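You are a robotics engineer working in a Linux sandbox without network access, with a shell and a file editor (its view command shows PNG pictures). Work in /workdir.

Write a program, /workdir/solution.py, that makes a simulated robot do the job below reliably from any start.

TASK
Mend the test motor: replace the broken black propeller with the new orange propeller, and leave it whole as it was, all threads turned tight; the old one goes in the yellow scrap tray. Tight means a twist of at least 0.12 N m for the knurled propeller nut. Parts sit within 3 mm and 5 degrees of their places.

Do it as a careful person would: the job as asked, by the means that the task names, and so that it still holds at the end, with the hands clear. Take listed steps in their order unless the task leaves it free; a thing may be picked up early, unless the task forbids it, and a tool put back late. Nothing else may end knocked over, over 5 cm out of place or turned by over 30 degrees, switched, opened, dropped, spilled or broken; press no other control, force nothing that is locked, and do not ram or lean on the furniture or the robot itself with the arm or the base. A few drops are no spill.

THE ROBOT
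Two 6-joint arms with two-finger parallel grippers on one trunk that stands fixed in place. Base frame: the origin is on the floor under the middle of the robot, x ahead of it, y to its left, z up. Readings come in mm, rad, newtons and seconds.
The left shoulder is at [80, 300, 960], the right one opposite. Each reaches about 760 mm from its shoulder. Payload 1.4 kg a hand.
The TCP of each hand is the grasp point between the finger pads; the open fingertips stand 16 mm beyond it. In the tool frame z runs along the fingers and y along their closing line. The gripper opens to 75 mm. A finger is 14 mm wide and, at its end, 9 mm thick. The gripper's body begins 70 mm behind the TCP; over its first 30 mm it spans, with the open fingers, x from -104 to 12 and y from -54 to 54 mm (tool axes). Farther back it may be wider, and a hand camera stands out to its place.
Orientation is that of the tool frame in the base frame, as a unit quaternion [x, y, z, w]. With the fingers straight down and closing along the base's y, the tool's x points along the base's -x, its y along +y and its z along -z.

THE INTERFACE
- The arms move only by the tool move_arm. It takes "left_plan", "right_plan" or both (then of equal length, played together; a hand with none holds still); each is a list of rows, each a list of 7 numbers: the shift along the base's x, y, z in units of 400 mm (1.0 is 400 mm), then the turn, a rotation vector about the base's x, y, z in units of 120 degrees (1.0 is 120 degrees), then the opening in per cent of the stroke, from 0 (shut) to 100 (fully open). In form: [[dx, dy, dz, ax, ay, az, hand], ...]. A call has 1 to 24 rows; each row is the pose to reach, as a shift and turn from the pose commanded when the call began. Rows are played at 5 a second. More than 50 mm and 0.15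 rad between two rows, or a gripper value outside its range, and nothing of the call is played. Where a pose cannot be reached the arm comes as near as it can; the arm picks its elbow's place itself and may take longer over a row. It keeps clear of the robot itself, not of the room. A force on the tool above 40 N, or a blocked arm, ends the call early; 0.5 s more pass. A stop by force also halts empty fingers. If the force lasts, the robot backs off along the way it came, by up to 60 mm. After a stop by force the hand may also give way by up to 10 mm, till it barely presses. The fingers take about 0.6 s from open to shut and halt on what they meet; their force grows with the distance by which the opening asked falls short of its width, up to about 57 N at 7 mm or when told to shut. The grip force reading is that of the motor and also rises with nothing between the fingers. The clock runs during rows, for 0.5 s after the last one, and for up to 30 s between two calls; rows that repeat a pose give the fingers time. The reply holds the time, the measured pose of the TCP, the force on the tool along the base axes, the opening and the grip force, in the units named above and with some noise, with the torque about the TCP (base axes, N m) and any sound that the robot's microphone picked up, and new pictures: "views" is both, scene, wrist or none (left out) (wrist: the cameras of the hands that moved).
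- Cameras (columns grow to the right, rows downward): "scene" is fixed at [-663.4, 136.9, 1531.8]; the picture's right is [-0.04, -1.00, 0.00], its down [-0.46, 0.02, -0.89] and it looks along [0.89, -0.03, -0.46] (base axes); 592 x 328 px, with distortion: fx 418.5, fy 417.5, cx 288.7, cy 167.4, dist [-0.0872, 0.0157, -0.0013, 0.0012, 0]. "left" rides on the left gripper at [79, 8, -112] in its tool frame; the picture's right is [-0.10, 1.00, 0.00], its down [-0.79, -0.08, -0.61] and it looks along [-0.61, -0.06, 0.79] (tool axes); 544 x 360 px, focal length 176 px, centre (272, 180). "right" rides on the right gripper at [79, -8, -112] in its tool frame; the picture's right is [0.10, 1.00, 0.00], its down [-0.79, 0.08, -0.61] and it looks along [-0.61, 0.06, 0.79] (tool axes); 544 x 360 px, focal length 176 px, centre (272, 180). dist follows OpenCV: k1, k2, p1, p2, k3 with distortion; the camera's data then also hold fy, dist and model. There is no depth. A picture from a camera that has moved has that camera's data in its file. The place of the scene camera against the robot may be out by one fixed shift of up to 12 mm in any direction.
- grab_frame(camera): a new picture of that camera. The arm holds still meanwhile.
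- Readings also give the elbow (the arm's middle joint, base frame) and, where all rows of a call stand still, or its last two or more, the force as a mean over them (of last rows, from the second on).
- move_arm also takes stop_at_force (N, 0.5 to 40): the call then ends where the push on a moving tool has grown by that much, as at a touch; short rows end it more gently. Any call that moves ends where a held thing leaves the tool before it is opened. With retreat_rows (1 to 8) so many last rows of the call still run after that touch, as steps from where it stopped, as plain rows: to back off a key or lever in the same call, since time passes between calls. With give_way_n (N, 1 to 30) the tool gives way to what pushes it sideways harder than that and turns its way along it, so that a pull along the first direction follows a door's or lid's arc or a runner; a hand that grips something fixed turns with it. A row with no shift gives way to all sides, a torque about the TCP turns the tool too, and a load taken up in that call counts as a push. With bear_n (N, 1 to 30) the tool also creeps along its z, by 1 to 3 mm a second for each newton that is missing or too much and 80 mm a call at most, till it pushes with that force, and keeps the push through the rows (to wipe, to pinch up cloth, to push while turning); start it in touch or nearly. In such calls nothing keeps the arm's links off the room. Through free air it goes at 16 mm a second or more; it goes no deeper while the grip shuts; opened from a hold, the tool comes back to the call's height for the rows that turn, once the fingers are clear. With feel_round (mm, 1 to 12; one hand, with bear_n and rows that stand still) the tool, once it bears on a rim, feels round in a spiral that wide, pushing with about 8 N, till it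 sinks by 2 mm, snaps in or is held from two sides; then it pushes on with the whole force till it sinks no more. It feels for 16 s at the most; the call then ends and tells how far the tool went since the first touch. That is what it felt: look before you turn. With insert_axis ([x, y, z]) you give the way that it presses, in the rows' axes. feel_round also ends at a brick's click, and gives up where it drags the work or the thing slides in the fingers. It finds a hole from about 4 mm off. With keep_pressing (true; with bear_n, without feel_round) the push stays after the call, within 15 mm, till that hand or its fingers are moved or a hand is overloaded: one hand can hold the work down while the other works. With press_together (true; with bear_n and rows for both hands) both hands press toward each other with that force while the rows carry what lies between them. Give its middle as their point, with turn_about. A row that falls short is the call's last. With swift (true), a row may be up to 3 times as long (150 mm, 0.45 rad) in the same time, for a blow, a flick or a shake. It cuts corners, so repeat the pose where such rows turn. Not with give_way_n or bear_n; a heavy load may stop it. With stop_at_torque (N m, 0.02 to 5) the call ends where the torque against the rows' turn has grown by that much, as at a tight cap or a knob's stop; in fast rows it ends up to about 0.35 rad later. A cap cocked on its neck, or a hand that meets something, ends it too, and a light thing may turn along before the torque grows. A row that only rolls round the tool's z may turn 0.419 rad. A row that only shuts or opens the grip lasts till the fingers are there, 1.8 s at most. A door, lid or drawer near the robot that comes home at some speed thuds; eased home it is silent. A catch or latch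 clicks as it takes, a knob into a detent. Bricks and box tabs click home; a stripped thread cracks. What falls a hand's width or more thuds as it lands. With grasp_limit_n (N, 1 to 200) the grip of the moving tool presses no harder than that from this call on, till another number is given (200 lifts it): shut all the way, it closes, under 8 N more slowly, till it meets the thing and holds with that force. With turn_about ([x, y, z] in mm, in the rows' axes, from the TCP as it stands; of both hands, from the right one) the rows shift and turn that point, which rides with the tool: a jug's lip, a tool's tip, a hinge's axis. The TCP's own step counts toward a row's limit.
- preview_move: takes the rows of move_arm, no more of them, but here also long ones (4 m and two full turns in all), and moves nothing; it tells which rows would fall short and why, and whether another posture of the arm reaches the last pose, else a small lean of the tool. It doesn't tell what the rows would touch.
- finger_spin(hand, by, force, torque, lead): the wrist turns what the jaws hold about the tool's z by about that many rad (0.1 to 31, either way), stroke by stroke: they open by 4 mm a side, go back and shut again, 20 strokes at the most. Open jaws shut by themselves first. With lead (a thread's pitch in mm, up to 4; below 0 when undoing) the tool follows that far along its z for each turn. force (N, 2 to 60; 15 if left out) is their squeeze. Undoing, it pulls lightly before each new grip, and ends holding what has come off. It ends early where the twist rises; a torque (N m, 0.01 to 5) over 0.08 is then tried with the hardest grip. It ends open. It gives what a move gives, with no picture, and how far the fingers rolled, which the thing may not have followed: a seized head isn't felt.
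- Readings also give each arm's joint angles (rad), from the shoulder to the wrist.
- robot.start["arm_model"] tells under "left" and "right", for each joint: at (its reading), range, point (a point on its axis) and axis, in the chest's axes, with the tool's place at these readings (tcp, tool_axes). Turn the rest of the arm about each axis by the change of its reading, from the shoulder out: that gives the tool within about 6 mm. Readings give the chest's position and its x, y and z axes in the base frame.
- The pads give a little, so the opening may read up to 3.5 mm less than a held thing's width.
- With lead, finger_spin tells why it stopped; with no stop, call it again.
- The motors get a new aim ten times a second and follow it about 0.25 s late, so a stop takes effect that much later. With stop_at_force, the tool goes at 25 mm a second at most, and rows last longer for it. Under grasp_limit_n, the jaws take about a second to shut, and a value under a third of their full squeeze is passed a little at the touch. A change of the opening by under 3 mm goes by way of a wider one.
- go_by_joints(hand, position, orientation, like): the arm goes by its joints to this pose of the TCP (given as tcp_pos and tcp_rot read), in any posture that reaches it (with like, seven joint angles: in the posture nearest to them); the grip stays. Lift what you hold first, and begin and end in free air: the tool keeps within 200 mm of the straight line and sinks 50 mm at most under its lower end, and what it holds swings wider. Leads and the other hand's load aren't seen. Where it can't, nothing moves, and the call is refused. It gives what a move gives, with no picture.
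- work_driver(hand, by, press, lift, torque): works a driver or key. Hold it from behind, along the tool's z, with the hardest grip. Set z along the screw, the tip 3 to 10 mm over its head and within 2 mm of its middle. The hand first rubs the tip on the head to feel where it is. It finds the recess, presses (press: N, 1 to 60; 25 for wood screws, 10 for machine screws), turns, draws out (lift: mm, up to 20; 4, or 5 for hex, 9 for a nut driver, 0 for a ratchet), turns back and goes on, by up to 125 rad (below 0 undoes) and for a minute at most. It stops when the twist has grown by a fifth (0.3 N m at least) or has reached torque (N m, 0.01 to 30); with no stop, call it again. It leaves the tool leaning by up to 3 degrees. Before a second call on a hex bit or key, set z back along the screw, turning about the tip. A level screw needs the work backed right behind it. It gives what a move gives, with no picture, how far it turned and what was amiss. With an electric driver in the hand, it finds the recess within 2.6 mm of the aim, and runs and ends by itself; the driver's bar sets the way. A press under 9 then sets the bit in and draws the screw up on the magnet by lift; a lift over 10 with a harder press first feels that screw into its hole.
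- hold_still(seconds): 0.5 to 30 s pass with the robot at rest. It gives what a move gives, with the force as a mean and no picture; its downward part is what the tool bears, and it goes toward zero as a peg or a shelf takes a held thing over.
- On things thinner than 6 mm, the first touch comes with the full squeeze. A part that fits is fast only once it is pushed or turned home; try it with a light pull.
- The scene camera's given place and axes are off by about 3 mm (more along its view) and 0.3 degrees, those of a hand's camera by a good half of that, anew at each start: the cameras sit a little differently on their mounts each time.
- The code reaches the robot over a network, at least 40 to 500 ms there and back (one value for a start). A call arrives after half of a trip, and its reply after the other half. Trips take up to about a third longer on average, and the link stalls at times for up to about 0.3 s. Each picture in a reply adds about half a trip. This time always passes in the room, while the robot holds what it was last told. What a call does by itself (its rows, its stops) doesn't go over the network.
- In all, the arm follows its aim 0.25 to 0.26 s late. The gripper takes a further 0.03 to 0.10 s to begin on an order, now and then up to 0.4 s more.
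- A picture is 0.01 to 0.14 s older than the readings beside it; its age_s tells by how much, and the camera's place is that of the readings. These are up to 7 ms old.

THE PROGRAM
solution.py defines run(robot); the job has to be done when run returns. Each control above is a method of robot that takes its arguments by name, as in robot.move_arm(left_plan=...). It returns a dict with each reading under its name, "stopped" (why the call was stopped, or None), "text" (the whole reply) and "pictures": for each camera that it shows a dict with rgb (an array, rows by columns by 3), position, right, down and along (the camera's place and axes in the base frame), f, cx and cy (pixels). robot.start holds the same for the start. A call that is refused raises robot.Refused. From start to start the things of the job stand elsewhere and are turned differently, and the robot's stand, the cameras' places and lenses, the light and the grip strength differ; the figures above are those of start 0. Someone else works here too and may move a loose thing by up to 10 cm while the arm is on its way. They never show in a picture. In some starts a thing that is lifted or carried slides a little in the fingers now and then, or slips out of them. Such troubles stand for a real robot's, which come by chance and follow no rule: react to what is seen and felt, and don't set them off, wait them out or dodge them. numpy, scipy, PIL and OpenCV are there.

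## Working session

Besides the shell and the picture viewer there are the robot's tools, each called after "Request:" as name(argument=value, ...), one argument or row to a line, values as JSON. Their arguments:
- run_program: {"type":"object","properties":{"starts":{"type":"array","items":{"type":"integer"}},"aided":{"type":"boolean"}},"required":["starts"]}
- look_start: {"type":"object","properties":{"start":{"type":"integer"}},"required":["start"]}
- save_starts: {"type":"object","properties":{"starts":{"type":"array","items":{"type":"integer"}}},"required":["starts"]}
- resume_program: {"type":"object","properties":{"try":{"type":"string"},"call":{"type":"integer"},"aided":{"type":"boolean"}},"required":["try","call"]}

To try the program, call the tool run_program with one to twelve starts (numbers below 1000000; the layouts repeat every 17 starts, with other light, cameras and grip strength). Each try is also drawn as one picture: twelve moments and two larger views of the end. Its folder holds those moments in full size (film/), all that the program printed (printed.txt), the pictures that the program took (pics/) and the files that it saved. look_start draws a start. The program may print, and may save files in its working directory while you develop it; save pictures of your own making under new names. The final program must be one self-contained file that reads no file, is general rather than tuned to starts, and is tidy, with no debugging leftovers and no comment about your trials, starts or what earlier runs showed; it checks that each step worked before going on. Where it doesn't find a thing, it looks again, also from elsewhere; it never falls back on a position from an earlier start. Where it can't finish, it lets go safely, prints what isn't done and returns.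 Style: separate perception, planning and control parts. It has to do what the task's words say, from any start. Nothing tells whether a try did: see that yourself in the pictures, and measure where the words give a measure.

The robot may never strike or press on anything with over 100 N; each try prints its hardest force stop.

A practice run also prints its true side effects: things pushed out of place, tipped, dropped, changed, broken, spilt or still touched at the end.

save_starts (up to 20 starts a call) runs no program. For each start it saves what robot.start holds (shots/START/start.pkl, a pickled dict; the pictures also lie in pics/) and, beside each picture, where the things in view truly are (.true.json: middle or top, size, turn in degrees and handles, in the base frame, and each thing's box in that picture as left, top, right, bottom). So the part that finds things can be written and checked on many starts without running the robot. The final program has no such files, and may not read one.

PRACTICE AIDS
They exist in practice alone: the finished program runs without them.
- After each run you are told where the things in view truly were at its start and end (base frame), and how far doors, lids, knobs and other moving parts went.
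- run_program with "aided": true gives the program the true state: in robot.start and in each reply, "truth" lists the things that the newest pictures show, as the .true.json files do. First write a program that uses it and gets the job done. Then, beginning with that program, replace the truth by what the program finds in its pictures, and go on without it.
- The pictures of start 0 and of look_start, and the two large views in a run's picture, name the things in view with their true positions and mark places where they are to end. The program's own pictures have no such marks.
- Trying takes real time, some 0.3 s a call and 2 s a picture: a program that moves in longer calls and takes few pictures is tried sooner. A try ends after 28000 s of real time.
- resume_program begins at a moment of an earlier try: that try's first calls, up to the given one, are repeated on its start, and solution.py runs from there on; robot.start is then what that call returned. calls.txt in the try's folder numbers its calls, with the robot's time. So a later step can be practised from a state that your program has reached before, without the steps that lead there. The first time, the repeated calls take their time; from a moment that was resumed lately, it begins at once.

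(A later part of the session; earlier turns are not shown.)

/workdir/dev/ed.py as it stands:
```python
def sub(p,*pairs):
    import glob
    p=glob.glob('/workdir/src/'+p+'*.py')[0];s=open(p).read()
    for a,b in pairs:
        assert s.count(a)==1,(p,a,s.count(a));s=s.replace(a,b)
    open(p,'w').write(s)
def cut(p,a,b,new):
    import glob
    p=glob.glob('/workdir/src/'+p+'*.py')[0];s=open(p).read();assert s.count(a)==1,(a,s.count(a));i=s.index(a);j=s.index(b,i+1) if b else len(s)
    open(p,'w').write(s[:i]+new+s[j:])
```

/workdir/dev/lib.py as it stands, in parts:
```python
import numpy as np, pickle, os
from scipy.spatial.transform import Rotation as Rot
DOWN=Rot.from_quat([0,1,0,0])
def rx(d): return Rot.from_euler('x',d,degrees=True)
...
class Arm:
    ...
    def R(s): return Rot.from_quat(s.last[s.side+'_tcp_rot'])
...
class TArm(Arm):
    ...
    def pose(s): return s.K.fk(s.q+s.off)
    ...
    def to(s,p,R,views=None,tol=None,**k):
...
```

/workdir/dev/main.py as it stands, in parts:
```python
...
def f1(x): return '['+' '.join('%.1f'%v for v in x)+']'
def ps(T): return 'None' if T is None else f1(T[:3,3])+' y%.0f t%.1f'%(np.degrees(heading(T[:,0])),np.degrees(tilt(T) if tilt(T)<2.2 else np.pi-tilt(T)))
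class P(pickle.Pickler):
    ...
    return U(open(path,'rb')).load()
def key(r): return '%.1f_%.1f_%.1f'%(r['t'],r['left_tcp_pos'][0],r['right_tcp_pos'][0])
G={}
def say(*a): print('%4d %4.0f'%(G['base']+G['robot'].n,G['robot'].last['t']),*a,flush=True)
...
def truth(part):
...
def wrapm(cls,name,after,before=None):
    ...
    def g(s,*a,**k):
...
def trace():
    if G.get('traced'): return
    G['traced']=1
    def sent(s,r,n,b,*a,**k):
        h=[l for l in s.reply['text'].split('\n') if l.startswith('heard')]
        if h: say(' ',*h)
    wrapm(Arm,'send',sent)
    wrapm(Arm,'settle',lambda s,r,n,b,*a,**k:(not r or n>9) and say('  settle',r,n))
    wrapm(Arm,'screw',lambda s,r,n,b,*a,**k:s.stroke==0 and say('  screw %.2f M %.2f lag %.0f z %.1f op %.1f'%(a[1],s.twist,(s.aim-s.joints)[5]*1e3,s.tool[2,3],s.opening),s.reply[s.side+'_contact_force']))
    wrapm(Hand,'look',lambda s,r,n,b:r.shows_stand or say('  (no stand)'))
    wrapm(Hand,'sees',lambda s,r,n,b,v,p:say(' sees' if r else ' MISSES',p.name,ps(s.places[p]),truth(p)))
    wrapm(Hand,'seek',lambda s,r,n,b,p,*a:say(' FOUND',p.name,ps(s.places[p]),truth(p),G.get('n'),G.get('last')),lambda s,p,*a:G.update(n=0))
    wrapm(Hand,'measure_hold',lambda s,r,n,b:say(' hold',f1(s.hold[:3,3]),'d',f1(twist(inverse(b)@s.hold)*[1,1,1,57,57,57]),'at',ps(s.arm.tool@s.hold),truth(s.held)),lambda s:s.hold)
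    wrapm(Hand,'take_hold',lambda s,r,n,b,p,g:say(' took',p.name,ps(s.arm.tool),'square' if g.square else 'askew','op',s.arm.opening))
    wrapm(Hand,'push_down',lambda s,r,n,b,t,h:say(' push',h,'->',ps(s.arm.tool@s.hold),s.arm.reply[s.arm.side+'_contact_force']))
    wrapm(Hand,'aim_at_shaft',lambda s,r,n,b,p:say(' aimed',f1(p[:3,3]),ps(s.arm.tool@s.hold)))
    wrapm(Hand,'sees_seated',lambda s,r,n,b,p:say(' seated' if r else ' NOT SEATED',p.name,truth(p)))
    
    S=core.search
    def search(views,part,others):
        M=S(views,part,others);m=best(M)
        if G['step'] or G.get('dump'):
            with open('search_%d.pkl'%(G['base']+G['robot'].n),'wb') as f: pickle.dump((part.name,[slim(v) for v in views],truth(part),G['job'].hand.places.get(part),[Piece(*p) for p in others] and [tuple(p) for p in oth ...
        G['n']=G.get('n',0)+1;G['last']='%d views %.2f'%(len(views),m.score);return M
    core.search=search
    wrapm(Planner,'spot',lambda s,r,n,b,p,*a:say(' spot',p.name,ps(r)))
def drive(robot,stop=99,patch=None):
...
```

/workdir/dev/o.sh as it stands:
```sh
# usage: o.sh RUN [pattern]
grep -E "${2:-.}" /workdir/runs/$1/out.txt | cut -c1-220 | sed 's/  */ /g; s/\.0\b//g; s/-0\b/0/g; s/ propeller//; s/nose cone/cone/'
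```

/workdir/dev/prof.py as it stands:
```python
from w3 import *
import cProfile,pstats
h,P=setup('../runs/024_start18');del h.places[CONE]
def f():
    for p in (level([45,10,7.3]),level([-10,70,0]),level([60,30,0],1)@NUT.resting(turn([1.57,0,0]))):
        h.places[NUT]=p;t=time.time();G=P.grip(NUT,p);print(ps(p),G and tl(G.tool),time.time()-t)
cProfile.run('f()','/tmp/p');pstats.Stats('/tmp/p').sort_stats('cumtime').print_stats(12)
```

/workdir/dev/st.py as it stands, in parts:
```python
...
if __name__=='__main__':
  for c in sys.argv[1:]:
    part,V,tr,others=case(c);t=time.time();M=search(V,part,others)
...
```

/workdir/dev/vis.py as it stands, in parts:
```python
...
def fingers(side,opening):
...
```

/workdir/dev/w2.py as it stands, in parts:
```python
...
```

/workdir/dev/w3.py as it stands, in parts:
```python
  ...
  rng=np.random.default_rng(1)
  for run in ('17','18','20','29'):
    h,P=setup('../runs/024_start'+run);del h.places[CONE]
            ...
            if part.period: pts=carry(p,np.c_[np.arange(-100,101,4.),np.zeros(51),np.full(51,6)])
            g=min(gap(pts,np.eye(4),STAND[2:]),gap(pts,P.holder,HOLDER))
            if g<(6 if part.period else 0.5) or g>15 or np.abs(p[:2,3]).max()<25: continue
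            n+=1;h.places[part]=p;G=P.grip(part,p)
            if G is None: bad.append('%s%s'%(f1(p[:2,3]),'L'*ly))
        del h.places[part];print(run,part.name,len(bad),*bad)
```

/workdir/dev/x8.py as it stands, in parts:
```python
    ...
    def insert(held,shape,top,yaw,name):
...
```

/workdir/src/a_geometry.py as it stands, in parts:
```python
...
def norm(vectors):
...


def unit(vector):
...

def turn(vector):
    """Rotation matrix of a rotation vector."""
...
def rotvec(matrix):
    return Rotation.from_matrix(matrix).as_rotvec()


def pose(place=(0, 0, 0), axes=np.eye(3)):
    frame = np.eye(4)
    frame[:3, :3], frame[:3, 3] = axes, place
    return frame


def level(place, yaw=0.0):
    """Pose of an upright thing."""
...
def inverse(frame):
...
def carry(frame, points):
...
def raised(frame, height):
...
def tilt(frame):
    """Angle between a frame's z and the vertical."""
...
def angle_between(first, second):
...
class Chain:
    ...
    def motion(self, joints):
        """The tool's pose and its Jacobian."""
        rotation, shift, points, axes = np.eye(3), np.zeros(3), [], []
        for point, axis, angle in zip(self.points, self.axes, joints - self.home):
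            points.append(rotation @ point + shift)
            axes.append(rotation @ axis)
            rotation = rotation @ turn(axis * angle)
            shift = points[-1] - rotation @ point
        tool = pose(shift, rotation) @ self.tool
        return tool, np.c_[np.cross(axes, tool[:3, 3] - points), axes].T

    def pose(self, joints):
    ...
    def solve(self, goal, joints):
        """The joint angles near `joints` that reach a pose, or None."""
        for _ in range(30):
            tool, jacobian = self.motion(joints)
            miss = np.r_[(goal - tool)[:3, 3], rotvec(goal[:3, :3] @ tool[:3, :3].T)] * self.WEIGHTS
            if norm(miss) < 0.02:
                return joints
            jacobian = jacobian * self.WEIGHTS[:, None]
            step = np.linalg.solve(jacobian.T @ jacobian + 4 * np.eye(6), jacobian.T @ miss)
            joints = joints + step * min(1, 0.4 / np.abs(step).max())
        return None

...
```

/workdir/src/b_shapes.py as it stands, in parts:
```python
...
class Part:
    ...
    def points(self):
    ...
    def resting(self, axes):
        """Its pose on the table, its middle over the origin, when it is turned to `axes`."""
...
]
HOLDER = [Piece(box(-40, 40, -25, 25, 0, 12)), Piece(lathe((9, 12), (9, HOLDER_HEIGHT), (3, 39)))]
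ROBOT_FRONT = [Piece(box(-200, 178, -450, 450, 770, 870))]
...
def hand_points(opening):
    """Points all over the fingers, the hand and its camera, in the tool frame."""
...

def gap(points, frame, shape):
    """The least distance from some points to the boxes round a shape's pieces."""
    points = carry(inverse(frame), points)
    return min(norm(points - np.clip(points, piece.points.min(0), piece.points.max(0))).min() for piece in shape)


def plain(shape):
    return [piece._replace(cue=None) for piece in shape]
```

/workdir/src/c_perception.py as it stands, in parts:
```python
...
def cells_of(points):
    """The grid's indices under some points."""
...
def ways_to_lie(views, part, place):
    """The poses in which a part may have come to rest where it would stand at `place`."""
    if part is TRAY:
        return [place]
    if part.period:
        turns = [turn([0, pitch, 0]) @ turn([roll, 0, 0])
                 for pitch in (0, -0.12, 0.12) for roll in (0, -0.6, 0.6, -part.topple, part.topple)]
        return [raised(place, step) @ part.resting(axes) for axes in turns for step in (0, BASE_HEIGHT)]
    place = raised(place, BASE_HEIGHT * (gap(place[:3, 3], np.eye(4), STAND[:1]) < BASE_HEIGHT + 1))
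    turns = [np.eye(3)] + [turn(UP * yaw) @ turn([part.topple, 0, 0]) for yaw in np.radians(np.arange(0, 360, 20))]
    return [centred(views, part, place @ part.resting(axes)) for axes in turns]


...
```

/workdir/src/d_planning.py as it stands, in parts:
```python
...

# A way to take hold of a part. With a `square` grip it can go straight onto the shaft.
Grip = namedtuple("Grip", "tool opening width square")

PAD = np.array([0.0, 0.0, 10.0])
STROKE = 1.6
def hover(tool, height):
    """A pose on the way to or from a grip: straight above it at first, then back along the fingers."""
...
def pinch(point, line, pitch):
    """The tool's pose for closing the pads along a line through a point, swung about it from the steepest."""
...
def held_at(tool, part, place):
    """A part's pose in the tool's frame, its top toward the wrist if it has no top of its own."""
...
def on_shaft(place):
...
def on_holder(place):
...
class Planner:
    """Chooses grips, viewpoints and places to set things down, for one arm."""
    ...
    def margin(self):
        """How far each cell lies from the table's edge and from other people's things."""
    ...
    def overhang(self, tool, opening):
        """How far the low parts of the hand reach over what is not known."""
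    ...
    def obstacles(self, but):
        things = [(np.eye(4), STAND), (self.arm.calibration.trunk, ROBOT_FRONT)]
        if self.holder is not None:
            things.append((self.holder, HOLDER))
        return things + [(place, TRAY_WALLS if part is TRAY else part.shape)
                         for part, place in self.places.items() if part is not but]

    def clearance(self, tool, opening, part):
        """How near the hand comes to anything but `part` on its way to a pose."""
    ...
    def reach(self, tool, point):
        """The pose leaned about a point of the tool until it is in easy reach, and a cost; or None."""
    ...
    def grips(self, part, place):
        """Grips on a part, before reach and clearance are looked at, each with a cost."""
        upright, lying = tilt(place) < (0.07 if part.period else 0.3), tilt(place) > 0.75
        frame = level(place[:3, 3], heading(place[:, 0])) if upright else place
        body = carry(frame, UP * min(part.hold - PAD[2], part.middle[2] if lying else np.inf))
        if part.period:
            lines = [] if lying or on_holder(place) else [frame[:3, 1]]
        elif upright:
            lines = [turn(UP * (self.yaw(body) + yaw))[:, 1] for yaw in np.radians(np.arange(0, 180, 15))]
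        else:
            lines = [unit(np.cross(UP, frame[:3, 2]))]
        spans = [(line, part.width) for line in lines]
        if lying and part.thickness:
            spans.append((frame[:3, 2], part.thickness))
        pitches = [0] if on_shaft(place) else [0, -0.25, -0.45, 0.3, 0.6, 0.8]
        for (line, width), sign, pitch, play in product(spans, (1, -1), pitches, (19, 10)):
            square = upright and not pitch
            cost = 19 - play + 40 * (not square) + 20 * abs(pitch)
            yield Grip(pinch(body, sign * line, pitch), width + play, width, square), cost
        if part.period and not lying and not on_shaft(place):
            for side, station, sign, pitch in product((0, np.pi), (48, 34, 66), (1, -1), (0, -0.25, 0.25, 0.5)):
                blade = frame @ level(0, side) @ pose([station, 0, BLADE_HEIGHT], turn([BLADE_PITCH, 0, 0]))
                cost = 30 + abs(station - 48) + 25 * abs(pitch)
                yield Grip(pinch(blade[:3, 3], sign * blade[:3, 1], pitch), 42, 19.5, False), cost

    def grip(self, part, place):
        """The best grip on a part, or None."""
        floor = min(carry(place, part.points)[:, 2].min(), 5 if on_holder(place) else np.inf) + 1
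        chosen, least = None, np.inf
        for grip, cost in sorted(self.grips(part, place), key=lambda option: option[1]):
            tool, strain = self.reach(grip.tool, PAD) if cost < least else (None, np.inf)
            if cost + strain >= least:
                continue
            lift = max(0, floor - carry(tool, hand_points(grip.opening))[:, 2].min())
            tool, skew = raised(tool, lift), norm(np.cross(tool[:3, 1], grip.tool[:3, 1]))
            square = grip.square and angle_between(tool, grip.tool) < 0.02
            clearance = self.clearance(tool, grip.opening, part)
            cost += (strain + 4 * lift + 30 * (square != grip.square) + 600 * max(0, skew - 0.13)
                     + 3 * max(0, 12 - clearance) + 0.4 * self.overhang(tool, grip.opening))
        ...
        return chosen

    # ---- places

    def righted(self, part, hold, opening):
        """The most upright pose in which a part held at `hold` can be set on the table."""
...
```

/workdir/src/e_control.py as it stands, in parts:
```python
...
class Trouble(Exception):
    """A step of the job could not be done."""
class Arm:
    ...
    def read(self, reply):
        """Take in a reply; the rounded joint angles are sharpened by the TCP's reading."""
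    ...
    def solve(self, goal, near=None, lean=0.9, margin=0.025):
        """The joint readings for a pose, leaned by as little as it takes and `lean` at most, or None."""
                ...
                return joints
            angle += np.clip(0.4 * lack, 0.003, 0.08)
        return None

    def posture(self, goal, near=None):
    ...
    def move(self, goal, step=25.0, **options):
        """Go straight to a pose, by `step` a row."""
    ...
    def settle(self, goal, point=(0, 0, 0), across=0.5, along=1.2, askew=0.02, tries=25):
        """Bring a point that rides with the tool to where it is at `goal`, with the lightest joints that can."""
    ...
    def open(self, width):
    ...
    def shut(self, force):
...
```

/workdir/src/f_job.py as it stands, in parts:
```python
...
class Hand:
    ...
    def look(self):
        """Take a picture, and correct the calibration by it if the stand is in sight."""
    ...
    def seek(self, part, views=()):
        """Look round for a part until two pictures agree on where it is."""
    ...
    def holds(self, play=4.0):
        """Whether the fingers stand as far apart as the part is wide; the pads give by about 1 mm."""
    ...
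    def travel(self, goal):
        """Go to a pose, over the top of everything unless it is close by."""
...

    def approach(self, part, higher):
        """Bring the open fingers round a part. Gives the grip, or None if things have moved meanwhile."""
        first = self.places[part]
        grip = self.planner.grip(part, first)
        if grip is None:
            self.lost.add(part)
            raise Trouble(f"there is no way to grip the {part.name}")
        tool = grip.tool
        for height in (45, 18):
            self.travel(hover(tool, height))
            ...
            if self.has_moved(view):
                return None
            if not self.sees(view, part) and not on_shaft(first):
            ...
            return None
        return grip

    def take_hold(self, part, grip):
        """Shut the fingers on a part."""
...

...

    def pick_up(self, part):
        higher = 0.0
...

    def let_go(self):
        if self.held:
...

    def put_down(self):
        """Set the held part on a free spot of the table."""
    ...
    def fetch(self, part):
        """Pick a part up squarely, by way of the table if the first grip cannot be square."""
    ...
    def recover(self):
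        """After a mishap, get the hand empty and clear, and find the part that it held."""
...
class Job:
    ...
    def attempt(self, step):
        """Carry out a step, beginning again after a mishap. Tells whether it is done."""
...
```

```bash
cd /workdir/dev && python - <<'E'
from ed import *
sub('a',('from scipy.spatial.transform import Rotation\n',''),
('    return Rotation.from_matrix(matrix).as_rotvec()','    return cv2.Rodrigues(np.asarray(matrix, float))[0][:, 0]'),
('''        return tool, np.c_[np.cross(axes, tool[:3, 3] - points), axes].T
''','''        axes, levers = np.array(axes).T, (tool[:3, 3] - points).T
        return tool, np.vstack([axes[[1, 2, 0]] * levers[[2, 0, 1]] - axes[[2, 0, 1]] * levers[[1, 2, 0]], axes])
'''),
('''        for _ in range(30):
            tool, jacobian = self.motion(joints)
            miss = np.r_[(goal - tool)[:3, 3], rotvec(goal[:3, :3] @ tool[:3, :3].T)] * self.WEIGHTS
            if norm(miss) < 0.02:
                return joints
''','''        misses = []
        while len(misses) < 8 or misses[-1] < 0.9 * misses[-5]:
            tool, jacobian = self.motion(joints)
            miss = np.append((goal - tool)[:3, 3], rotvec(goal[:3, :3] @ tool[:3, :3].T)) * self.WEIGHTS
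            misses.append(norm(miss))
            if misses[-1] < 0.02:
                return joints
'''),
('''    frame = np.eye(4)
    frame[:3, :3], frame[:3, 3] = axes, place
''','''    frame = np.zeros((4, 4))
    frame[:3, :3], frame[:3, 3], frame[3, 3] = axes, place, 1
'''))
sub('e',('''            angle += np.clip(0.4 * lack, 0.003, 0.08)
''','''            angle += np.clip(0.4 * lack, 0.003, 0.08)
            near = near if joints is None or lack > 1 else joints
'''))
sub('d',('''            lift = max(0, floor - carry(tool, hand_points(grip.opening))[:, 2].min())
''','''            hand = carry(tool, hand_points(grip.opening))
            over_base = (np.abs(hand[:, :2]) < STAND[0].points[:, :2].max(0) + 2).all(1)
            lift = max(0, (np.maximum(floor, BASE_HEIGHT * over_base) + 1 - hand[:, 2]).max())
'''),('5 if on_holder(place) else np.inf) + 1','5 if on_holder(place) else np.inf)'))
E
grep -n "Rotation" ../src/*.py; python prof.py | head -3; python - <<'E'
from core import *
from scipy.spatial.transform import Rotation as R
rng=np.random.default_rng(0);w=0
for a in (1e-7,1e-5,1e-3,1,3.14,3.14159,np.pi):
    e=max(norm(R.from_matrix(turn(rotvec(M))@M.T).as_rotvec()) for M in [R.from_rotvec(a*unit(rng.normal(size=3))).as_matrix() for _ in range(300)]+[R.from_rotvec(a*unit(v)).as_matrix() for v in ([0,1,0],[0.001,1,0.002],[1,1,0],[1,-1,0],[0,1,-1],[0.3,-1,0.001])]);print(a,e)
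E
```

```text
../src/a_geometry.py:34:    """Rotation matrix of a rotation vector."""
[45.0 10.0 7.3] y0 t0.0 None 7.210503101348877
[-10.0 70.0 0.0] y0 t0.0 None 7.188189268112183
[55.0 33.2 11.5] y57 t90.0 None 1.3706333637237549
1e-07 1.0000000000000002e-07
1e-05 1.0000000000000004e-05
0.001 2.298763652754128e-13
1 5.306678325635618e-16
3.14 1.8456548773688676e-13
3.14159 5.307210066806025e-06
3.141592653589793 1.490116188688926e-08
```

```bash
cd /workdir/dev && (timeout 560 python -u w3.py > /tmp/w3.txt &  timeout 500 python w2.py 0 12 > /tmp/w2.txt; wait); cat /tmp/w3.txt | sed 's/\.[0-9]//g'; grep -c NONE /tmp/w2.txt; grep oran /tmp/w2.txt
```

```text
17 nut 2 [6 -30] [7 -40]
17 nose cone 3 [47 -41]L [-33 48]L [50 -39]L
17 orange propeller 6 [-77 69]L [60 17]L [46 37] [127 -173]L [-47 -34]L [-54 -24]L
18 nut 9 [98 -143]L [62 33]L [97 -137]L [3 31]L [-30 3] [-5 -34]L [4 -35]L [28 3] [108 -140]L
18 nose cone 5 [12 40]L [101 -153]L [29 -32]L [20 -49]L [85 -122]L
18 orange propeller 7 [-51 -3] [38 -31] [63 17]L [-6 -49]L [85 30] [-48 -12]L [-60 -31]L
20 nut 2 [-43 12]L [188 -46]L
20 nose cone 4 [15 -50]L [173 27]L [86 3]L [73 69]L
20 orange propeller 4 [106 52]L [58 -3] [-20 36]L [-21 -60]
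29 nut 6 [-37 -4]L [39 -67]L [7 -36] [-8 -26]L [21 -81] [13 35]
29 nose cone 4 [11 -70] [60 35]L [-45 69]L [-41 -11]L
29 orange propeller 8 [37 -38]L [38 -72] [31 13] [6 81]L [-25 36] [-81 20] [-15 37] [16 -42]
0
   oran [135.2 -76.7 40.9] y-84 l17 spot [-109.9 46 14.9] y-91 l17 8.0s
   oran [123.3 -132.8 40.8] y76 l18 spot [-108.9 -64 14.8] y-90 l18 8.0s
   oran [149.1 -41.7 40.8] y112 l18 spot [67.8 -227.7 14.8] y45 l18 13.3s
   oran [162.2 -104 40.8] y106 l18 spot [32 -192.9 14.8] y0 l18 12.8s
   oran [37.1 -125.1 40.8] y-123 l18 spot [-74 -164.6 14.8] y-75 l18 6.0s
   oran [72.4 -167.9 40.8] y81 l18 spot [149.4 -27.2 14.8] y105 l18 10.5s
   oran [133.1 -170.1 40.5] y63 l23 spot [-94 -77.7 14.5] y-50 l23 13.8s
   oran [141.3 -43.4 40.5] y78 l23 spot [-65.5 -230.1 14.5] y20 l23 12.4s
   oran [41.2 -79.9 40.8] y-64 l18 spot [-96.9 -52 14.8] y-90 l18 8.0s
   oran [33.4 -170.9 40.8] y99 l18 spot [112.5 -157.6 14.8] y75 l18 12.9s
   oran [186.6 -85 40.8] y-85 l18 spot [84.6 -182 14.8] y15 l18 15.6s
   oran [33.3 -171.8 40.8] y87 l18 spot [107.1 -16 14.8] y-90 l18 8.7s
```

```bash
cd /workdir && cat > dev/x1.py <<'E'
from main import *
def lose(job,part):
    hand=job.hand;say('DROP',part.name,ps(hand.arm.tool@hand.hold));hand.let_go();hand.lost.add(part)
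    for _ in range(2):
        try: hand.recover();return True
        except Trouble as e: say(e,truth(part))
def lay_nut(job,rng,faces):
    hand=job.hand;P=hand.planner;g0=Planner.grips
    Planner.grips=lambda s,p,pl:((g,c) for g,c in g0(s,p,pl) if tilt(g.tool)<np.pi-0.75)
    hand.pick_up(NUT);Planner.grips=g0
    for _ in range(2000):
        pt=np.r_[rng.uniform(-60,130),rng.uniform(-170,130),13.5];t=pinch(pt,turn(UP*rng.uniform(-3.2,3.2))[:,0],-0.62)
        if P.room[cells_of(pt)]>15 and P.clearance(t,42,NUT)>5 and P.overhang(t,42)<10 and hand.arm.solve(hover(t,40),lean=0) is not None: break
    hand.travel(hover(t,35));hand.arm.move(t,5);hand.arm.settle(t,PAD,2,1)
    if faces: Planner.grips=lambda s,p,pl:((g,c) for g,c in g0(s,p,pl) if tilt(pl)<0.7 or g.width==12)
    ok=lose(job,NUT) and job.attempt(lambda:hand.fetch(NUT));Planner.grips=g0
    if ok: hand.put_down()
    return ok
def drop_prop(job,rng,part,c):
    hand=job.hand;P=hand.planner;arm=hand.arm
    if not job.attempt(lambda:hand.pick_up(part)): return False
    for _ in range(2000):
        p=level(c*[1,1,0]+rng.normal(size=3)*[45,45,0]+UP*rng.uniform(140,160),rng.uniform(-3,3))@pose(0,turn([rng.uniform(-.6,.6),0,0]));t=p@inverse(hand.hold)
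        if p[0,3]>-20 and p[0,3]<150 and norm(p[:2,3])>15 and arm.solve(hover(t,40),lean=0) is not None and P.clearance(t,50,part)>10: break
    hand.travel(t);return lose(job,part)
def make(mode):
  def patch(job):
    G['dump']=1;rng=np.random.default_rng(int(G['robot'].start['left_tcp_pos'][0]*10))
    for step in (job.survey,job.take_off_cone,job.take_off_nut):
        if not job.attempt(step): return True
    hand=job.hand;G['step']=3
    if mode=='nut':
        for k in range(5):
            if not lay_nut(job,rng,k%2==0): say('FAILED');return True
            if k>1 and 't18' in truth(NUT) or 't179' in truth(NUT): break
    else:
        for c in ([30,40,0],[20,120,0]):
            if not drop_prop(job,rng,OLD,np.array(c)): say('FAILED');return True
        if not job.attempt(job.scrap_old): say('FAILED');return True
        G['step']=4
        for c in (hand.planner.holder[:3,3],[20,0,0],[30,-60,0],[20,0,0]):
            if not drop_prop(job,rng,NEW,np.array(c)): say('FAILED');return True
  return patch
E
cat > solution.py <<'E'
import sys; sys.path.insert(0,'/workdir/dev')
from x1 import *
def run(robot): drive(robot,patch=make('nut' if any(t['name']=='orange propeller' and abs(t['centre'][0]-584)<3 for t in robot.start['truth']) else 'prop'))
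E
```

```text
(no output)
```

Request:
run_program(
  starts=[102,87,88,90],
  aided=true,
)

```text
start 102: the program crashed; ended at 405 s after 185 calls; force stops 0; side effects: none; picture: runs/035_start102/film.png
truly, at the start (base frame, mm): orange propeller middle [584.0, 179.0, 771.0], turned -38.0 degrees; red nose cone middle [396.0, 170.0, 871.0], turned -45.0 degrees; broken black propeller middle [389.0, 176.0, 843.0], turned -45.0 degrees; scrap tray top [283.0, 354.0, 744.0], turned -45.0 degrees; yellow scrap tray middle [283.0, 354.0, 755.0], turned -45.0 degrees; propeller leaflet middle [584.0, 440.0, 873.0], turned -48.0 degrees; propeller holder middle [584.0, 179.0, 759.0], turned -38.0 degrees; plywood deck middle [668.0, -138.0, 781.0], turned -45.0 degrees; blue radio battery middle [767.0, -286.0, 752.0], turned -40.0 degrees; yellow servo middle [668.0, 46.0, 763.0], turned -48.0 degrees; white servo horn middle [732.0, 103.0, 757.0], turned -45.0 degrees; grey receiver middle [817.0, -237.0, 752.0], turned -49.0 degrees
truly, at the end (base frame, mm): orange propeller middle [584.0, 179.0, 771.0], turned -38.0 degrees; knurled propeller nut middle [279.0, 175.0, 746.0], turned -158.0 degrees; broken black propeller middle [389.0, 176.0, 843.0], turned -45.0 degrees; yellow scrap tray middle [283.0, 354.0, 755.0], turned -45.0 degrees; propeller holder middle [584.0, 179.0, 759.0], turned -38.0 degrees; plywood deck middle [668.0, -138.0, 781.0], turned -45.0 degrees; yellow servo middle [668.0, 46.0, 763.0], turned -48.0 degrees; blue radio battery middle [767.0, -286.0, 752.0], turned -40.0 degrees; propeller leaflet middle [584.0, 440.0, 873.0], turned -48.0 degrees; green servo middle [711.0, 4.0, 763.0], turned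 -43.0 degrees; white servo horn middle [732.0, 103.0, 757.0], turned -45.0 degrees
Traceback (most recent call last):
  File "solution.py", line 3, in run
    def run(robot): drive(robot,patch=make('nut' if any(t['name']=='orange propeller' and abs(t['centre'][0]-584)<3 for t in robot.start['truth']) else 'prop'))
                    ~~~~~^^^^^^^^^^^^^^^^^^^^^^^^^^^^^^^^^^^^^^^^^^^^^^^^^^^^^^^^^^^^^^^^^^^^^^^^^^^^^^^^^^^^^^^^^^^^^^^^^^^^^^^^^^^^^^^^^^^^^^^^^^^^^^^^^^^^^^^
  File "/workdir/dev/main.py", line 70, in drive
    if patch and patch(job): return
                 ~~~~~^^^^^
  File "/workdir/dev/x1.py", line 34, in patch
    if not lay_nut(job,rng,k%2==0): say('FAILED');return True
           ~~~~~~~^^^^^^^^^^^^^^^^
  File "/workdir/dev/x1.py", line 10, in lay_nut
    hand.pick_up(NUT);Planner.grips=g0
    ~~~~~~~~~~~~^^^^^
  File "/workdir/src/f_job.py", line 210, in pick_up
    grip = self.approach(part, higher)
  File "/workdir/src/f_job.py", line 162, in approach
    raise Trouble(f"there is no way to grip the {part.name}")
core.Trouble: there is no way to grip the nut

start 87: the program ran to its end; ended at 947 s after 456 calls; force stops 0; side effects: none; picture: runs/035_start87/film.png
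truly, at the start (base frame, mm): orange propeller middle [563.0, -184.0, 771.0], turned -86.0 degrees; red nose cone middle [450.0, -160.0, 871.0], turned -90.0 degrees; broken black propeller middle [450.0, -150.0, 843.0], turned -90.0 degrees; scrap tray top [500.0, 50.0, 744.0], turned -90.0 degrees; yellow servo middle [555.0, -440.0, 763.0], turned -93.0 degrees; propeller holder middle [563.0, -184.0, 759.0], turned -86.0 degrees; green servo middle [555.0, -500.0, 763.0], turned -88.0 degrees; plywood deck middle [425.0, -570.0, 781.0], turned -90.0 degrees; yellow scrap tray middle [500.0, 50.0, 755.0], turned -90.0 degrees; red servo middle [555.0, -560.0, 763.0], turned -86.0 degrees; horn holder middle [640.0, -500.0, 748.0], turned -90.0 degrees; white servo horn middle [640.0, -555.0, 757.0], turned -90.0 degrees; propeller leaflet middle [760.0, -86.0, 873.0], turned -89.0 degrees; black clamp strap middle [595.0, -660.0, 747.0], turned -87.0 degrees
truly, at the end (base frame, mm): orange propeller middle [510.0, -184.0, 745.0], turned 90.0 degrees; knurled propeller nut middle [398.0, -332.0, 746.0], turned 121.0 degrees; red nose cone middle [458.0, -298.0, 761.0], turned 167.0 degrees; broken black propeller middle [479.0, 47.0, 749.0], turned 24.0 degrees; scrap tray top [500.0, 51.0, 744.0], turned -90.0 degrees; propeller holder middle [563.0, -185.0, 759.0], turned -87.0 degrees; propeller leaflet middle [760.0, -86.0, 873.0], turned -89.0 degrees; yellow scrap tray middle [500.0, 51.0, 755.0], turned -90.0 degrees; yellow servo middle [555.0, -440.0, 763.0], turned -93.0 degrees; green servo middle [555.0, -500.0, 763.0], turned -88.0 degrees; horn holder middle [640.0, -500.0, 748.0], turned -90.0 degrees; red servo middle [555.0, -560.0,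 763.0], turned -86.0 degrees; plywood deck middle [425.0, -570.0, 781.0], turned -90.0 degrees

start 88: the program crashed; ended at 816 s after 410 calls; force stops 0; side effects: none; picture: runs/035_start88/film.png
truly, at the start (base frame, mm): orange propeller middle [584.0, -156.0, 771.0], turned -68.0 degrees; red nose cone middle [450.0, -160.0, 871.0], turned -90.0 degrees; broken black propeller middle [450.0, -150.0, 843.0], turned -90.0 degrees; scrap tray top [500.0, 50.0, 744.0], turned -90.0 degrees; yellow servo middle [555.0, -440.0, 763.0], turned -93.0 degrees; propeller holder middle [584.0, -156.0, 759.0], turned -68.0 degrees; green servo middle [555.0, -500.0, 763.0], turned -88.0 degrees; plywood deck middle [425.0, -570.0, 781.0], turned -90.0 degrees; yellow scrap tray middle [500.0, 50.0, 755.0], turned -90.0 degrees; red servo middle [555.0, -560.0, 763.0], turned -86.0 degrees; horn holder middle [640.0, -500.0, 748.0], turned -90.0 degrees; white servo horn middle [640.0, -555.0, 757.0], turned -90.0 degrees; propeller leaflet middle [777.0, -97.0, 873.0], turned -88.0 degrees; black clamp strap middle [595.0, -660.0, 747.0], turned -87.0 degrees
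truly, at the end (base frame, mm): orange propeller middle [584.0, -156.0, 771.0], turned -68.0 degrees; knurled propeller nut middle [478.0, -295.0, 746.0], turned -115.0 degrees; red nose cone middle [420.0, -295.0, 761.0], turned -180.0 degrees; broken black propeller middle [450.0, -150.0, 843.0], turned -90.0 degrees; scrap tray top [500.0, 50.0, 744.0], turned -90.0 degrees; yellow servo middle [555.0, -440.0, 763.0], turned -93.0 degrees; propeller holder middle [584.0, -156.0, 759.0], turned -68.0 degrees; green servo middle [555.0, -500.0, 763.0], turned -88.0 degrees; white servo horn middle [640.0, -445.0, 757.0], turned -90.0 degrees; white servo horn middle [640.0, -500.0, 757.0], turned -90.0 degrees; horn holder middle [640.0, -500.0, 748.0], turned -90.0 degrees; red servo middle [555.0, -560.0, 763.0], turned -86.0 degrees; plywood deck middle [425.0, -570.0, 781.0], turned -90.0 degrees; white servo horn middle [640.0, -555.0, 757.0], turned -90.0 degrees; yellow scrap tray middle [500.0, 50.0, 755.0], turned -90.0 degrees; propeller leaflet middle [777.0, -97.0, 873.0], turned -88.0 degrees
Traceback (most recent call last):
  File "solution.py", line 3, in run
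    def run(robot): drive(robot,patch=make('nut' if any(t['name']=='orange propeller' and abs(t['centre'][0]-584)<3 for t in robot.start['truth']) else 'prop'))
                    ~~~~~^^^^^^^^^^^^^^^^^^^^^^^^^^^^^^^^^^^^^^^^^^^^^^^^^^^^^^^^^^^^^^^^^^^^^^^^^^^^^^^^^^^^^^^^^^^^^^^^^^^^^^^^^^^^^^^^^^^^^^^^^^^^^^^^^^^^^^^
  File "/workdir/dev/main.py", line 70, in drive
    if patch and patch(job): return
                 ~~~~~^^^^^
  File "/workdir/dev/x1.py", line 34, in patch
    if not lay_nut(job,rng,k%2==0): say('FAILED');return True
           ~~~~~~~^^^^^^^^^^^^^^^^
  File "/workdir/dev/x1.py", line 17, in lay_nut
    if ok: hand.put_down()
           ~~~~~~~~~~~~~^^
  File "/workdir/src/f_job.py", line 237, in put_down
    self.travel(hover(place @ inverse(self.hold), 35))
    ~~~~~~~~~~~^^^^^^^^^^^^^^^^^^^^^^^^^^^^^^^^^^^^^^^
  File "/workdir/src/f_job.py", line 154, in travel
    arm.move(goal)
    ~~~~~~~~^^^^^^
  File "/workdir/src/e_control.py", line 154, in move
    self.follow(self.trace(lambda share: between(start, goal, share), count), **options)
    ~~~~~~~~~~~^^^^^^^^^^^^^^^^^^^^^^^^^^^^^^^^^^^^^^^^^^^^^^^^^^^^^^^^^^^^^^^^^^^^^^^^^
  File "/workdir/src/e_control.py", line 131, in follow
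    self.send(aims + aims[-1:])
    ~~~~~~~~~^^^^^^^^^^^^^^^^^^
  File "/workdir/dev/main.py", line 33, in g
    n=G['robot'].n;b=before(s,*a,**k) if before else None;r=f(s,*a,**k);after(s,r,G['robot'].n-n,b,*a,**k);return r
                                                            ~^^^^^^^^^^
  File "/workdir/src/e_control.py", line 120, in send
    raise Trouble(f"the arm was stopped ({self.reply['stopped']})")
core.Trouble: the arm was stopped (stopped in row 9 (right hand): the held thing left the tool; the commanded pose is now the measured one)

start 90: the program ran to its end; ended at 988 s after 464 calls; force stops 0; side effects: none; picture: runs/035_start90/film.png
truly, at the start (base frame, mm): orange propeller middle [602.0, -167.0, 771.0], turned -74.0 degrees; red nose cone middle [450.0, -110.0, 871.0], turned -90.0 degrees; broken black propeller middle [450.0, -100.0, 843.0], turned -90.0 degrees; scrap tray top [500.0, 100.0, 744.0], turned -90.0 degrees; yellow servo middle [555.0, -390.0, 763.0], turned -93.0 degrees; green servo middle [555.0, -450.0, 763.0], turned -88.0 degrees; plywood deck middle [425.0, -520.0, 781.0], turned -90.0 degrees; yellow scrap tray middle [500.0, 100.0, 755.0], turned -90.0 degrees; propeller holder middle [602.0, -167.0, 759.0], turned -74.0 degrees; white servo horn middle [640.0, -395.0, 757.0], turned -90.0 degrees; red servo middle [555.0, -510.0, 763.0], turned -86.0 degrees; white servo horn middle [640.0, -450.0, 757.0], turned -90.0 degrees; horn holder middle [640.0, -450.0, 748.0], turned -90.0 degrees; white servo horn middle [640.0, -505.0, 757.0], turned -90.0 degrees; black clamp strap middle [595.0, -610.0, 747.0], turned -87.0 degrees; blue radio battery middle [390.0, -695.0, 752.0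], turned -85.0 degrees
truly, at the end (base frame, mm): orange propeller middle [481.0, -34.0, 745.0], turned 5.0 degrees; knurled propeller nut middle [386.0, -234.0, 746.0], turned -124.0 degrees; red nose cone middle [446.0, -256.0, 761.0], turned -179.0 degrees; broken black propeller middle [478.0, 99.0, 749.0], turned 1.0 degrees; scrap tray top [500.0, 100.0, 744.0], turned -90.0 degrees; yellow scrap tray middle [500.0, 100.0, 755.0], turned -90.0 degrees; yellow servo middle [555.0, -390.0, 763.0], turned -93.0 degrees; plywood deck middle [425.0, -520.0, 781.0], turned -90.0 degrees; green servo middle [555.0, -450.0, 763.0], turned -88.0 degrees; propeller holder middle [600.0, -167.0, 759.0], turned -74.0 degrees; red servo middle [555.0, -510.0, 763.0], turned -86.0 degrees; white servo horn middle [640.0, -395.0, 757.0], turned -90.0 degrees; white servo horn middle [640.0, -450.0, 757.0], turned -90.0 degrees; horn holder middle [640.0, -450.0, 748.0], turned -90.0 degrees; white servo horn middle [640.0, -505.0, 757.0], turned -90.0 degrees
```

```bash
cd /workdir && for r in 102 87 88 90; do echo == $r; sh dev/o.sh 035_start$r 'ishap|FAIL|END|MISS|DROP|FOUND|Trace|Error|NOT|took.*askew|nowhere' | tail -n +3 | cut -c1-110 | head -40; done
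```

```text
== 102
 185 405 FOUND nut [-77.7 85.6 0.8] y0 t1 TRUE [-79.2 86.3 0] y-203 t0 1 2 views 0.86
== 87
 198 414 DROP black [22.7 93.3 150.3] y102 t6.4
 210 440 FOUND black [9.4 83.9 0.5] y168 t0.8 TRUE [0 85 0.5] y-12 t180 1 2 views 0.93
 238 492 DROP black [-16.3 84.6 158.8] y-100 t5.4
 249 516 FOUND black [-60.1 68.7 2.8] y-154 t4.1 TRUE [-69 65 0.5] y25 t0 1 2 views 0.87
 259 544 took black [-61.3 66.6 26.1] y-155 t3.7 askew op 16.9
 275 574 MISSES black [37.2 206.8 4] y179 t0 TRUE [29 207 3.5] y24 t0
 279 581 FOUND black [36.8 208.6 10.9] y-156 t2.9 TRUE [29 207 3.5] y24 t0 1 2 views 0.85
 290 605 took orange [112.9 -71.8 40] y-87 t19.2 askew op 18.9
 297 621 DROP orange [87.1 -73.7 154] y-14 t20
 307 640 FOUND orange [73.3 -111.4 0.2] y175 t0.7 TRUE [73 -111 0.5] y175 t180 1 2 views 0.97
 328 684 DROP orange [17.8 -20.8 150.2] y-88 t21.1
 339 709 FOUND orange [73 9.1 1] y82 t3.7 TRUE [74 9 0.5] y-98 t0 1 2 views 0.99
 356 740 took orange [82.8 73.2 21.8] y-97 t9.9 askew op 0
 382 772 took orange [57.2 53.3 22.1] y-83 t10.6 askew op 0
 402 808 took orange [59.1 75.4 20.2] y100 t11.2 askew op 0
 421 842 took orange [53.4 72.1 19.8] y-81 t7.7 askew op 17
 428 859 DROP orange [44.1 -46.4 147.7] y-54 t7.7
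 437 876 FOUND orange [59.4 -23.7 0.2] y90 t3.5 TRUE [60 -24 0.5] y90 t0 1 2 views 0.98
Mishap: there is no way to grip the orange.
 443 900 FOUND orange [59.8 -23.7 0.3] y90 t2 TRUE [60 -24 0.5] y90 t0 1 2 views 0.98
Mishap: there is no way to grip the orange.
 450 924 FOUND orange [59.6 -24 0.5] y90 t4.7 TRUE [60 -24 0.5] y90 t0 1 2 views 1.00
Mishap: there is no way to grip the orange.
 456 947 FOUND orange [59.8 -23.7 0.6] y90 t1.7 TRUE [60 -24 0.5] y90 t0 1 2 views 1.00
Mishap: there is no way to grip the orange.
 456 947 FAILED
== 88
 187 386 took nut [36.2 -137.6 18.6] y-179 t11.1 askew op 21.8
 198 406 DROP nut [95.1 -118 8.1] y-6 t46.8
 209 428 FOUND nut [99.3 -118.6 1.9] y4 t0.1 TRUE [99 -118 0] y174 t0 1 2 views 1.00
 252 500 took nut [36.2 -135.7 19.2] y-179 t12.7 askew op 22.1
 261 519 DROP nut [126.1 -88.3 7.8] y64 t48.1
 272 543 FOUND nut [130.5 -85 -1.8] y1 t0.1 TRUE [129 -84 0] y-36 t0 1 2 views 0.96
 307 610 took nut [34.7 -136.9 18.2] y-179 t12.8 askew op 22.9
 315 627 DROP nut [96.3 -154 8.9] y45 t48.1
 326 652 FOUND nut [101.7 -152 3.1] y-1 t0.2 TRUE [101 -151 0] y109 t0 1 2 views 1.00
 361 709 took nut [35.9 -136.6 18.7] y-179 t13.7 askew op 22.6
 371 728 DROP nut [58.9 -139.2 7.8] y8 t49.4
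 381 751 FOUND nut [63.4 -139.8 1.7] y2 t0.9 TRUE [63 -139 0] y27 t0 1 2 views 1.00
 392 775 FOUND nut [108.8 -192.6 0.8] y2 t0.4 TRUE [108 -192 0] y6 t0 2 3 views 0.86
== 90
 213 446 DROP black [-8.3 98.3 142.4] y-68 t21.5
 222 466 FOUND black [-2.3 81.6 2.5] y19 t2.6 TRUE [7 85 0.5] y-161 t2 1 2 views 0.87
 296 581 DROP black [46.8 134.4 153.3] y147 t26.1
 305 597 FOUND black [45.4 102 -1.2] y163 t2.5 TRUE [35 104 0.5] y-17 t180 1 2 views 0.98
 316 627 took black [41.1 102 21.5] y163 t14.5 askew op 17
 344 679 took orange [158.4 -105.2 38.4] y-74 t17.4 askew op 19.1
 351 695 DROP orange [135.1 -78.4 135.9] y-93 t30.4
 359 710 FOUND orange [96.4 -148.3 4.8] y166 t4.8 TRUE [97 -147 0.5] y165 t180 1 2 views 0.99
 371 737 took orange [93.7 -146.1 19.3] y166 t15.1 askew op 17.1
 377 749 DROP orange [-8.2 -35.9 158.8] y-129 t2.2
 386 769 FOUND orange [98.4 -183.4 1] y118 t1.7 TRUE [98 -182 0.5] y118 t180 1 2 views 0.98
 403 805 DROP orange [42.1 -52.4 151.8] y-101 t27.8
 412 825 FOUND orange [100.8 -59.1 0.1] y115 t1.4 TRUE [101 -59 0.5] y-66 t180 1 2 views 0.97
 429 863 DROP orange [29.9 8.5 148.3] y156 t32.1
 438 881 FOUND orange [31.8 75.7 0.6] y5 t2 TRUE [31 76 0.5] y5 t0 1 2 views 0.97
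Mishap: there is no way to grip the orange.
 444 905 FOUND orange [31.9 76.2 0.4] y5 t0.2 TRUE [31 76 0.5] y5 t0 1 2 views 0.95
Mishap: there is no way to grip the orange.
 450 930 FOUND orange [31.7 76.3 0.7] y5 t2.5 TRUE [31 76 0.5] y5 t0 1 2 views 0.96
Mishap: there is no way to grip the orange.
 456 954 FOUND orange [31.8 76.3 0.3] y5 t0.1 TRUE [31 76 0.5] y5 t0 1 2 views 0.95
Mishap: there is no way to grip the orange.
 456 954 FAILED
 462 978 FOUND orange [31.7 76.4 0.6] y5 t2.7 TRUE [31 76 0.5] y5 t0 1 2 views 0.96
 464 988 END
```

```bash
cd /workdir/dev && python - <<'E'
from ed import *
cut('b','def gap(','def plain','''def gap(points, frame, shape):
    """The least distance from some points to the boxes round a shape's pieces; below 0 inside one."""
    points, least = carry(inverse(frame), points), np.inf
    for piece in shape:
        beyond = np.maximum(piece.points.min(0) - points, points - piece.points.max(0))
        least = min(least, (norm(np.maximum(beyond, 0)) + np.minimum(beyond.max(-1), 0)).min())
    return least


''')
sub('b',('HOLDER = [Piece','BASE = Piece(box(-50, 50, -60, 60, -10, BASE_HEIGHT))\nHOLDER = [Piece'),
('box(-40, 40, -25, 25, 0, 12)','box(-40, 40, -25, 25, -10, 12)'))
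sub('c',('(gap(place[:3, 3], np.eye(4), STAND[:1]) < BASE_HEIGHT + 1)','(gap(place[:3, 3], np.eye(4), [BASE]) < 3)'))
sub('d',('things = [(np.eye(4), STAND), ','things = [(np.eye(4), [BASE] + STAND[2:]), '),
('''# A way to take hold of a part. With a `square` grip it can go straight onto the shaft.
Grip = namedtuple("Grip", "tool opening width square")
''','''# A way to take hold of a part. With a `square` grip it can go straight onto the shaft.
# A grip with a `shift` only serves to slide the part that far along the table.
Grip = namedtuple("Grip", "tool opening width square shift", defaults=(False, None))
'''),
('''        if part.period and not lying and not on_shaft(place):
''','''        if part.period and not lying and not on_shaft(place):
'''),
('''                cost = 30 + abs(station - 48) + 25 * abs(pitch)
                yield Grip(pinch(blade[:3, 3], sign * blade[:3, 1], pitch), 42, 19.5, False), cost
''','''                if blade[2, 3] > 13:
                    cost = 30 + abs(station - 48) + 25 * abs(pitch)
                    yield Grip(pinch(blade[:3, 3], sign * blade[:3, 1], pitch), 42, 19.5), cost
'''))
cut('d','    def grip(self','    # ---- places','''    def shoves(self, part, place):
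        """Ways to slide a part to where it has more room, each with a cost.

        A propeller is pinched by a blade and dragged; the nut or the cone is pushed with the shut fingers.
        """
        points, middle, things = carry(place, part.points), carry(place, part.middle), self.obstacles(part)
        for yaw, length in product(np.radians(np.arange(0, 360, 30)), (35, 70)):
            way = turn(UP * yaw)[:, 0]
            swept = np.concatenate([points + share * length * way for share in (0.1, 0.25, 0.5, 0.75, 1)])
            if (any(gap(swept, *thing) < min(gap(points, *thing), 3) - 2 for thing in things)
                    or self.margin[cells_of(middle + length * way)] < 40):
                continue
            cost = 2 * (70 - min(70, *(gap(middle + length * way, *thing) for thing in things)))
            if part.period:
                starts = [(carry(place, [station, 0, BLADE_HEIGHT]), unit(np.cross(UP, place[:3, 0])), 36)
                          for station in (-82, -62, 62, 82) if station > part.points[:, 0].min() + 8]
            else:
                behind = middle - way * (((middle - points) @ way).max() + 12)
                starts = [(behind, line, 0) for line in (way, np.cross(UP, way))]
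            for (point, line, opening), sign, pitch in product(starts, (1, -1), (0, -0.3, 0.3, 0.6)):
                tool = pinch(np.r_[point[:2], max(point[2] - 4, FINGERTIP - PAD[2])], sign * line, pitch)
                yield Grip(tool, opening, 0, False, way * (length + 8 * (not opening))), cost + 20 * abs(pitch)

    def choose(self, part, place, options):
        """The best of some grips, brought into reach and clear of the ground; or None."""
        floor = min(carry(place, part.points)[:, 2].min(), 5) if not on_shaft(place) else place[2, 3]
        chosen, least = None, np.inf
        for grip, cost in sorted(options, key=lambda option: option[1]):
            tool, strain = self.reach(grip.tool, PAD) if cost < least else (None, np.inf)
            if cost + strain >= least:
                continue
            hand = carry(tool, hand_points(grip.opening))
            over_base = (np.abs(hand[:, :2]) < BASE.points[:, :2].max(0) + 2).all(1)
            lift = max(0, (np.maximum(floor, BASE_HEIGHT * over_base) + 1 - hand[:, 2]).max())
            tool, skew = raised(tool, lift), norm(np.cross(tool[:3, 1], grip.tool[:3, 1]))
            square = grip.square and angle_between(tool, grip.tool) < 0.02
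            clearance = self.clearance(tool, grip.opening, part)
            if grip.shift is not None:
                ends = [pose(share * grip.shift) @ tool for share in (0.5, 1)]
                clearance = min(clearance, *(self.clearance(end, grip.opening, part) for end in ends))
                strain += self.reach(ends[-1], PAD)[1] + 0.4 * self.overhang(ends[-1], grip.opening)
            cost += (strain + 4 * lift + 30 * (square != grip.square) + 600 * max(0, skew - 0.13)
                     + 3 * max(0, 12 - clearance) + 0.4 * self.overhang(tool, grip.opening)
                     + 40 * sum(norm((tool - failed)[:3, 3]) < 8 and angle_between(tool, failed) < 0.2
                                for failed in self.failed))
            if tilt(place) > 0.75 and grip.shift is None:
                rest = self.righted(part, held_at(tool, part, place), grip.opening)
                cost += 150 * max(0, tilt(rest) - part.rights + 0.4)
            if cost < least and clearance > 0 and lift < 5:
                chosen, least = grip._replace(tool=tool, square=square), cost
        return chosen

    def grip(self, part, place):
        return self.choose(part, place, self.grips(part, place))

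    def shove(self, part, place):
        return self.choose(part, place, self.shoves(part, place))

''')
cut('f','    def approach(self','        tool = grip.tool\n','''    def approach(self, part, grip, higher):
        """Bring the open fingers to a grip. Tells whether they are there and nothing has moved meanwhile."""
        first = self.places[part]
''')
s=open('../src/f_job.py').read();i=s.index('    def approach(self');j=s.index('    def take_hold')
b=s[i:j];sub('f',(b,b.replace('return None','return False').replace('return grip','return True').replace('''        first = self.places[part]
        tool = grip.tool
''','''        first, tool = self.places[part], grip.tool
''')))
cut('f','    def pick_up(self','    def let_go','''    def shove(self, part):
        """Slide a part out of a place where it cannot be gripped, and see where it has got to."""
        arm, grip = self.arm, self.planner.shove(part, self.places[part])
        if grip is None:
            self.lost.add(part)
            raise Trouble(f"there is no way to get at the {part.name}")
        if self.approach(part, grip, 0):
            self.planner.failed.append(grip.tool)
            self.lost.add(part)
            tool = raised(arm.tool, -5 if grip.opening else 0)
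            arm.move(tool, 2, free=False)
            arm.shut(8)
            arm.move(pose(grip.shift) @ tool, 4, free=False)
            arm.open(grip.opening)
            arm.move(hover(arm.tool, 45), 8, free=False)
            self.places[part] = pose(grip.shift) @ self.places[part]
            self.seek(part, [self.look()])

    def pick_up(self, part):
        higher, misses = 0.0, 0
        for _ in range(8):
            place = self.places[part]
            loose = not on_shaft(place) and not on_holder(place)
            grip = None if loose and misses >= 2 else self.planner.grip(part, place)
            if grip is None and not loose:
                break
            if grip is None:
                self.shove(part)
                higher, misses = 0.0, 0
            elif self.approach(part, grip, higher):
                self.take_hold(part, grip)
                if self.holds(2.2):
                    self.lift()
                    return
                higher, misses = higher + (1.5 if self.arm.opening > grip.width else -1.0), misses + 1
                self.held = None
                self.arm.open(grip.opening)
                if not on_shaft(place):
                    self.planner.failed.append(grip.tool)
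        self.lost.add(part)
        raise Trouble(f"the {part.name} cannot be got hold of")

''')
s=open('main.py').read().replace("    wrapm(Planner,'spot'","    wrapm(Planner,'shove',lambda s,r,n,b,p,*a:say(' shove',p.name,r and ps(r.tool)+f1(r.shift)))\n    wrapm(Planner,'spot'");open('main.py','w').write(s)
s=open('w3.py').read().replace("if G is None: bad.append('%s%s'%(f1(p[:2,3]),'L'*ly))","if G is None:\n                t=time.time();G=P.shove(part,p);bad.append('%s%s%s(%ds)'%(f1(p[:2,3]),'L'*ly,'+' if G else '!!',time.time()-t))").replace("('17','18','20','29')","sys.argv[1:]").replace("min(gap(pts,np.eye(4),STAND[2:]),gap(pts,P.holder,HOLDER))","min(gap(pts,np.eye(4),STAND[2:]),gap(pts,P.holder,HOLDER),gap(pts,np.eye(4),[BASE]) if p[2,3]-part.resting(p[:3,:3])[2,3]<1 else 99)").replace("n<14","n<10");open('w3.py','w').write(s)
E
(timeout 560 python -u w3.py 18 17 > /tmp/w3.txt 2>&1 &  timeout 560 python -u w3.py 29 20 > /tmp/w3b.txt 2>&1; wait); cat /tmp/w3.txt /tmp/w3b.txt | sed 's/\.[0-9]//g'
```

```text
18 nut 4 [6 -30]!!(19s) [7 -40]!!(27s) [59 60]L!!(23s) [-0 76]L!!(19s)
18 nose cone 2 [-5 81]L!!(17s) [-32 68]L!!(27s)
18 orange propeller 3 [19 41]!!(38s) [109 -49]+(5s) [93 -107]+(1s)
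17 nut 2 [117 -71]L!!(16s) [127 -173]L!!(21s)
17 nose cone 6 [65 -37]L+(3s) [-19 45]!!(21s) [-19 104]L+(14s) [-25 46]!!(21s) [-65 92]L+(10s) [13 -44]L+(5s)
17 orange propeller 2 [44 5]+(3s) [-34 13]L+(8s)
29 nut 3 [6 -30]!!(16s) [7 -40]!!(22s) [-0 76]L!!(15s)
29 nose cone 3 [12 -65]L+(14s) [-0 72]L+(10s) [-32 68]L!!(20s)
29 orange propeller 1 [76 -178]L+(7s)
20 nut 2 [46 37]!!(30s) [-36 -5]!!(35s)
20 nose cone 4 [13 -44]L+(5s) [-22 82]L!!(15s) [-19 101]L+(14s) [-5 65]L!!(23s)
20 orange propeller 3 [-34 13]L+(9s) [-45 27]!!(44s) [83 33]+(2s)
```

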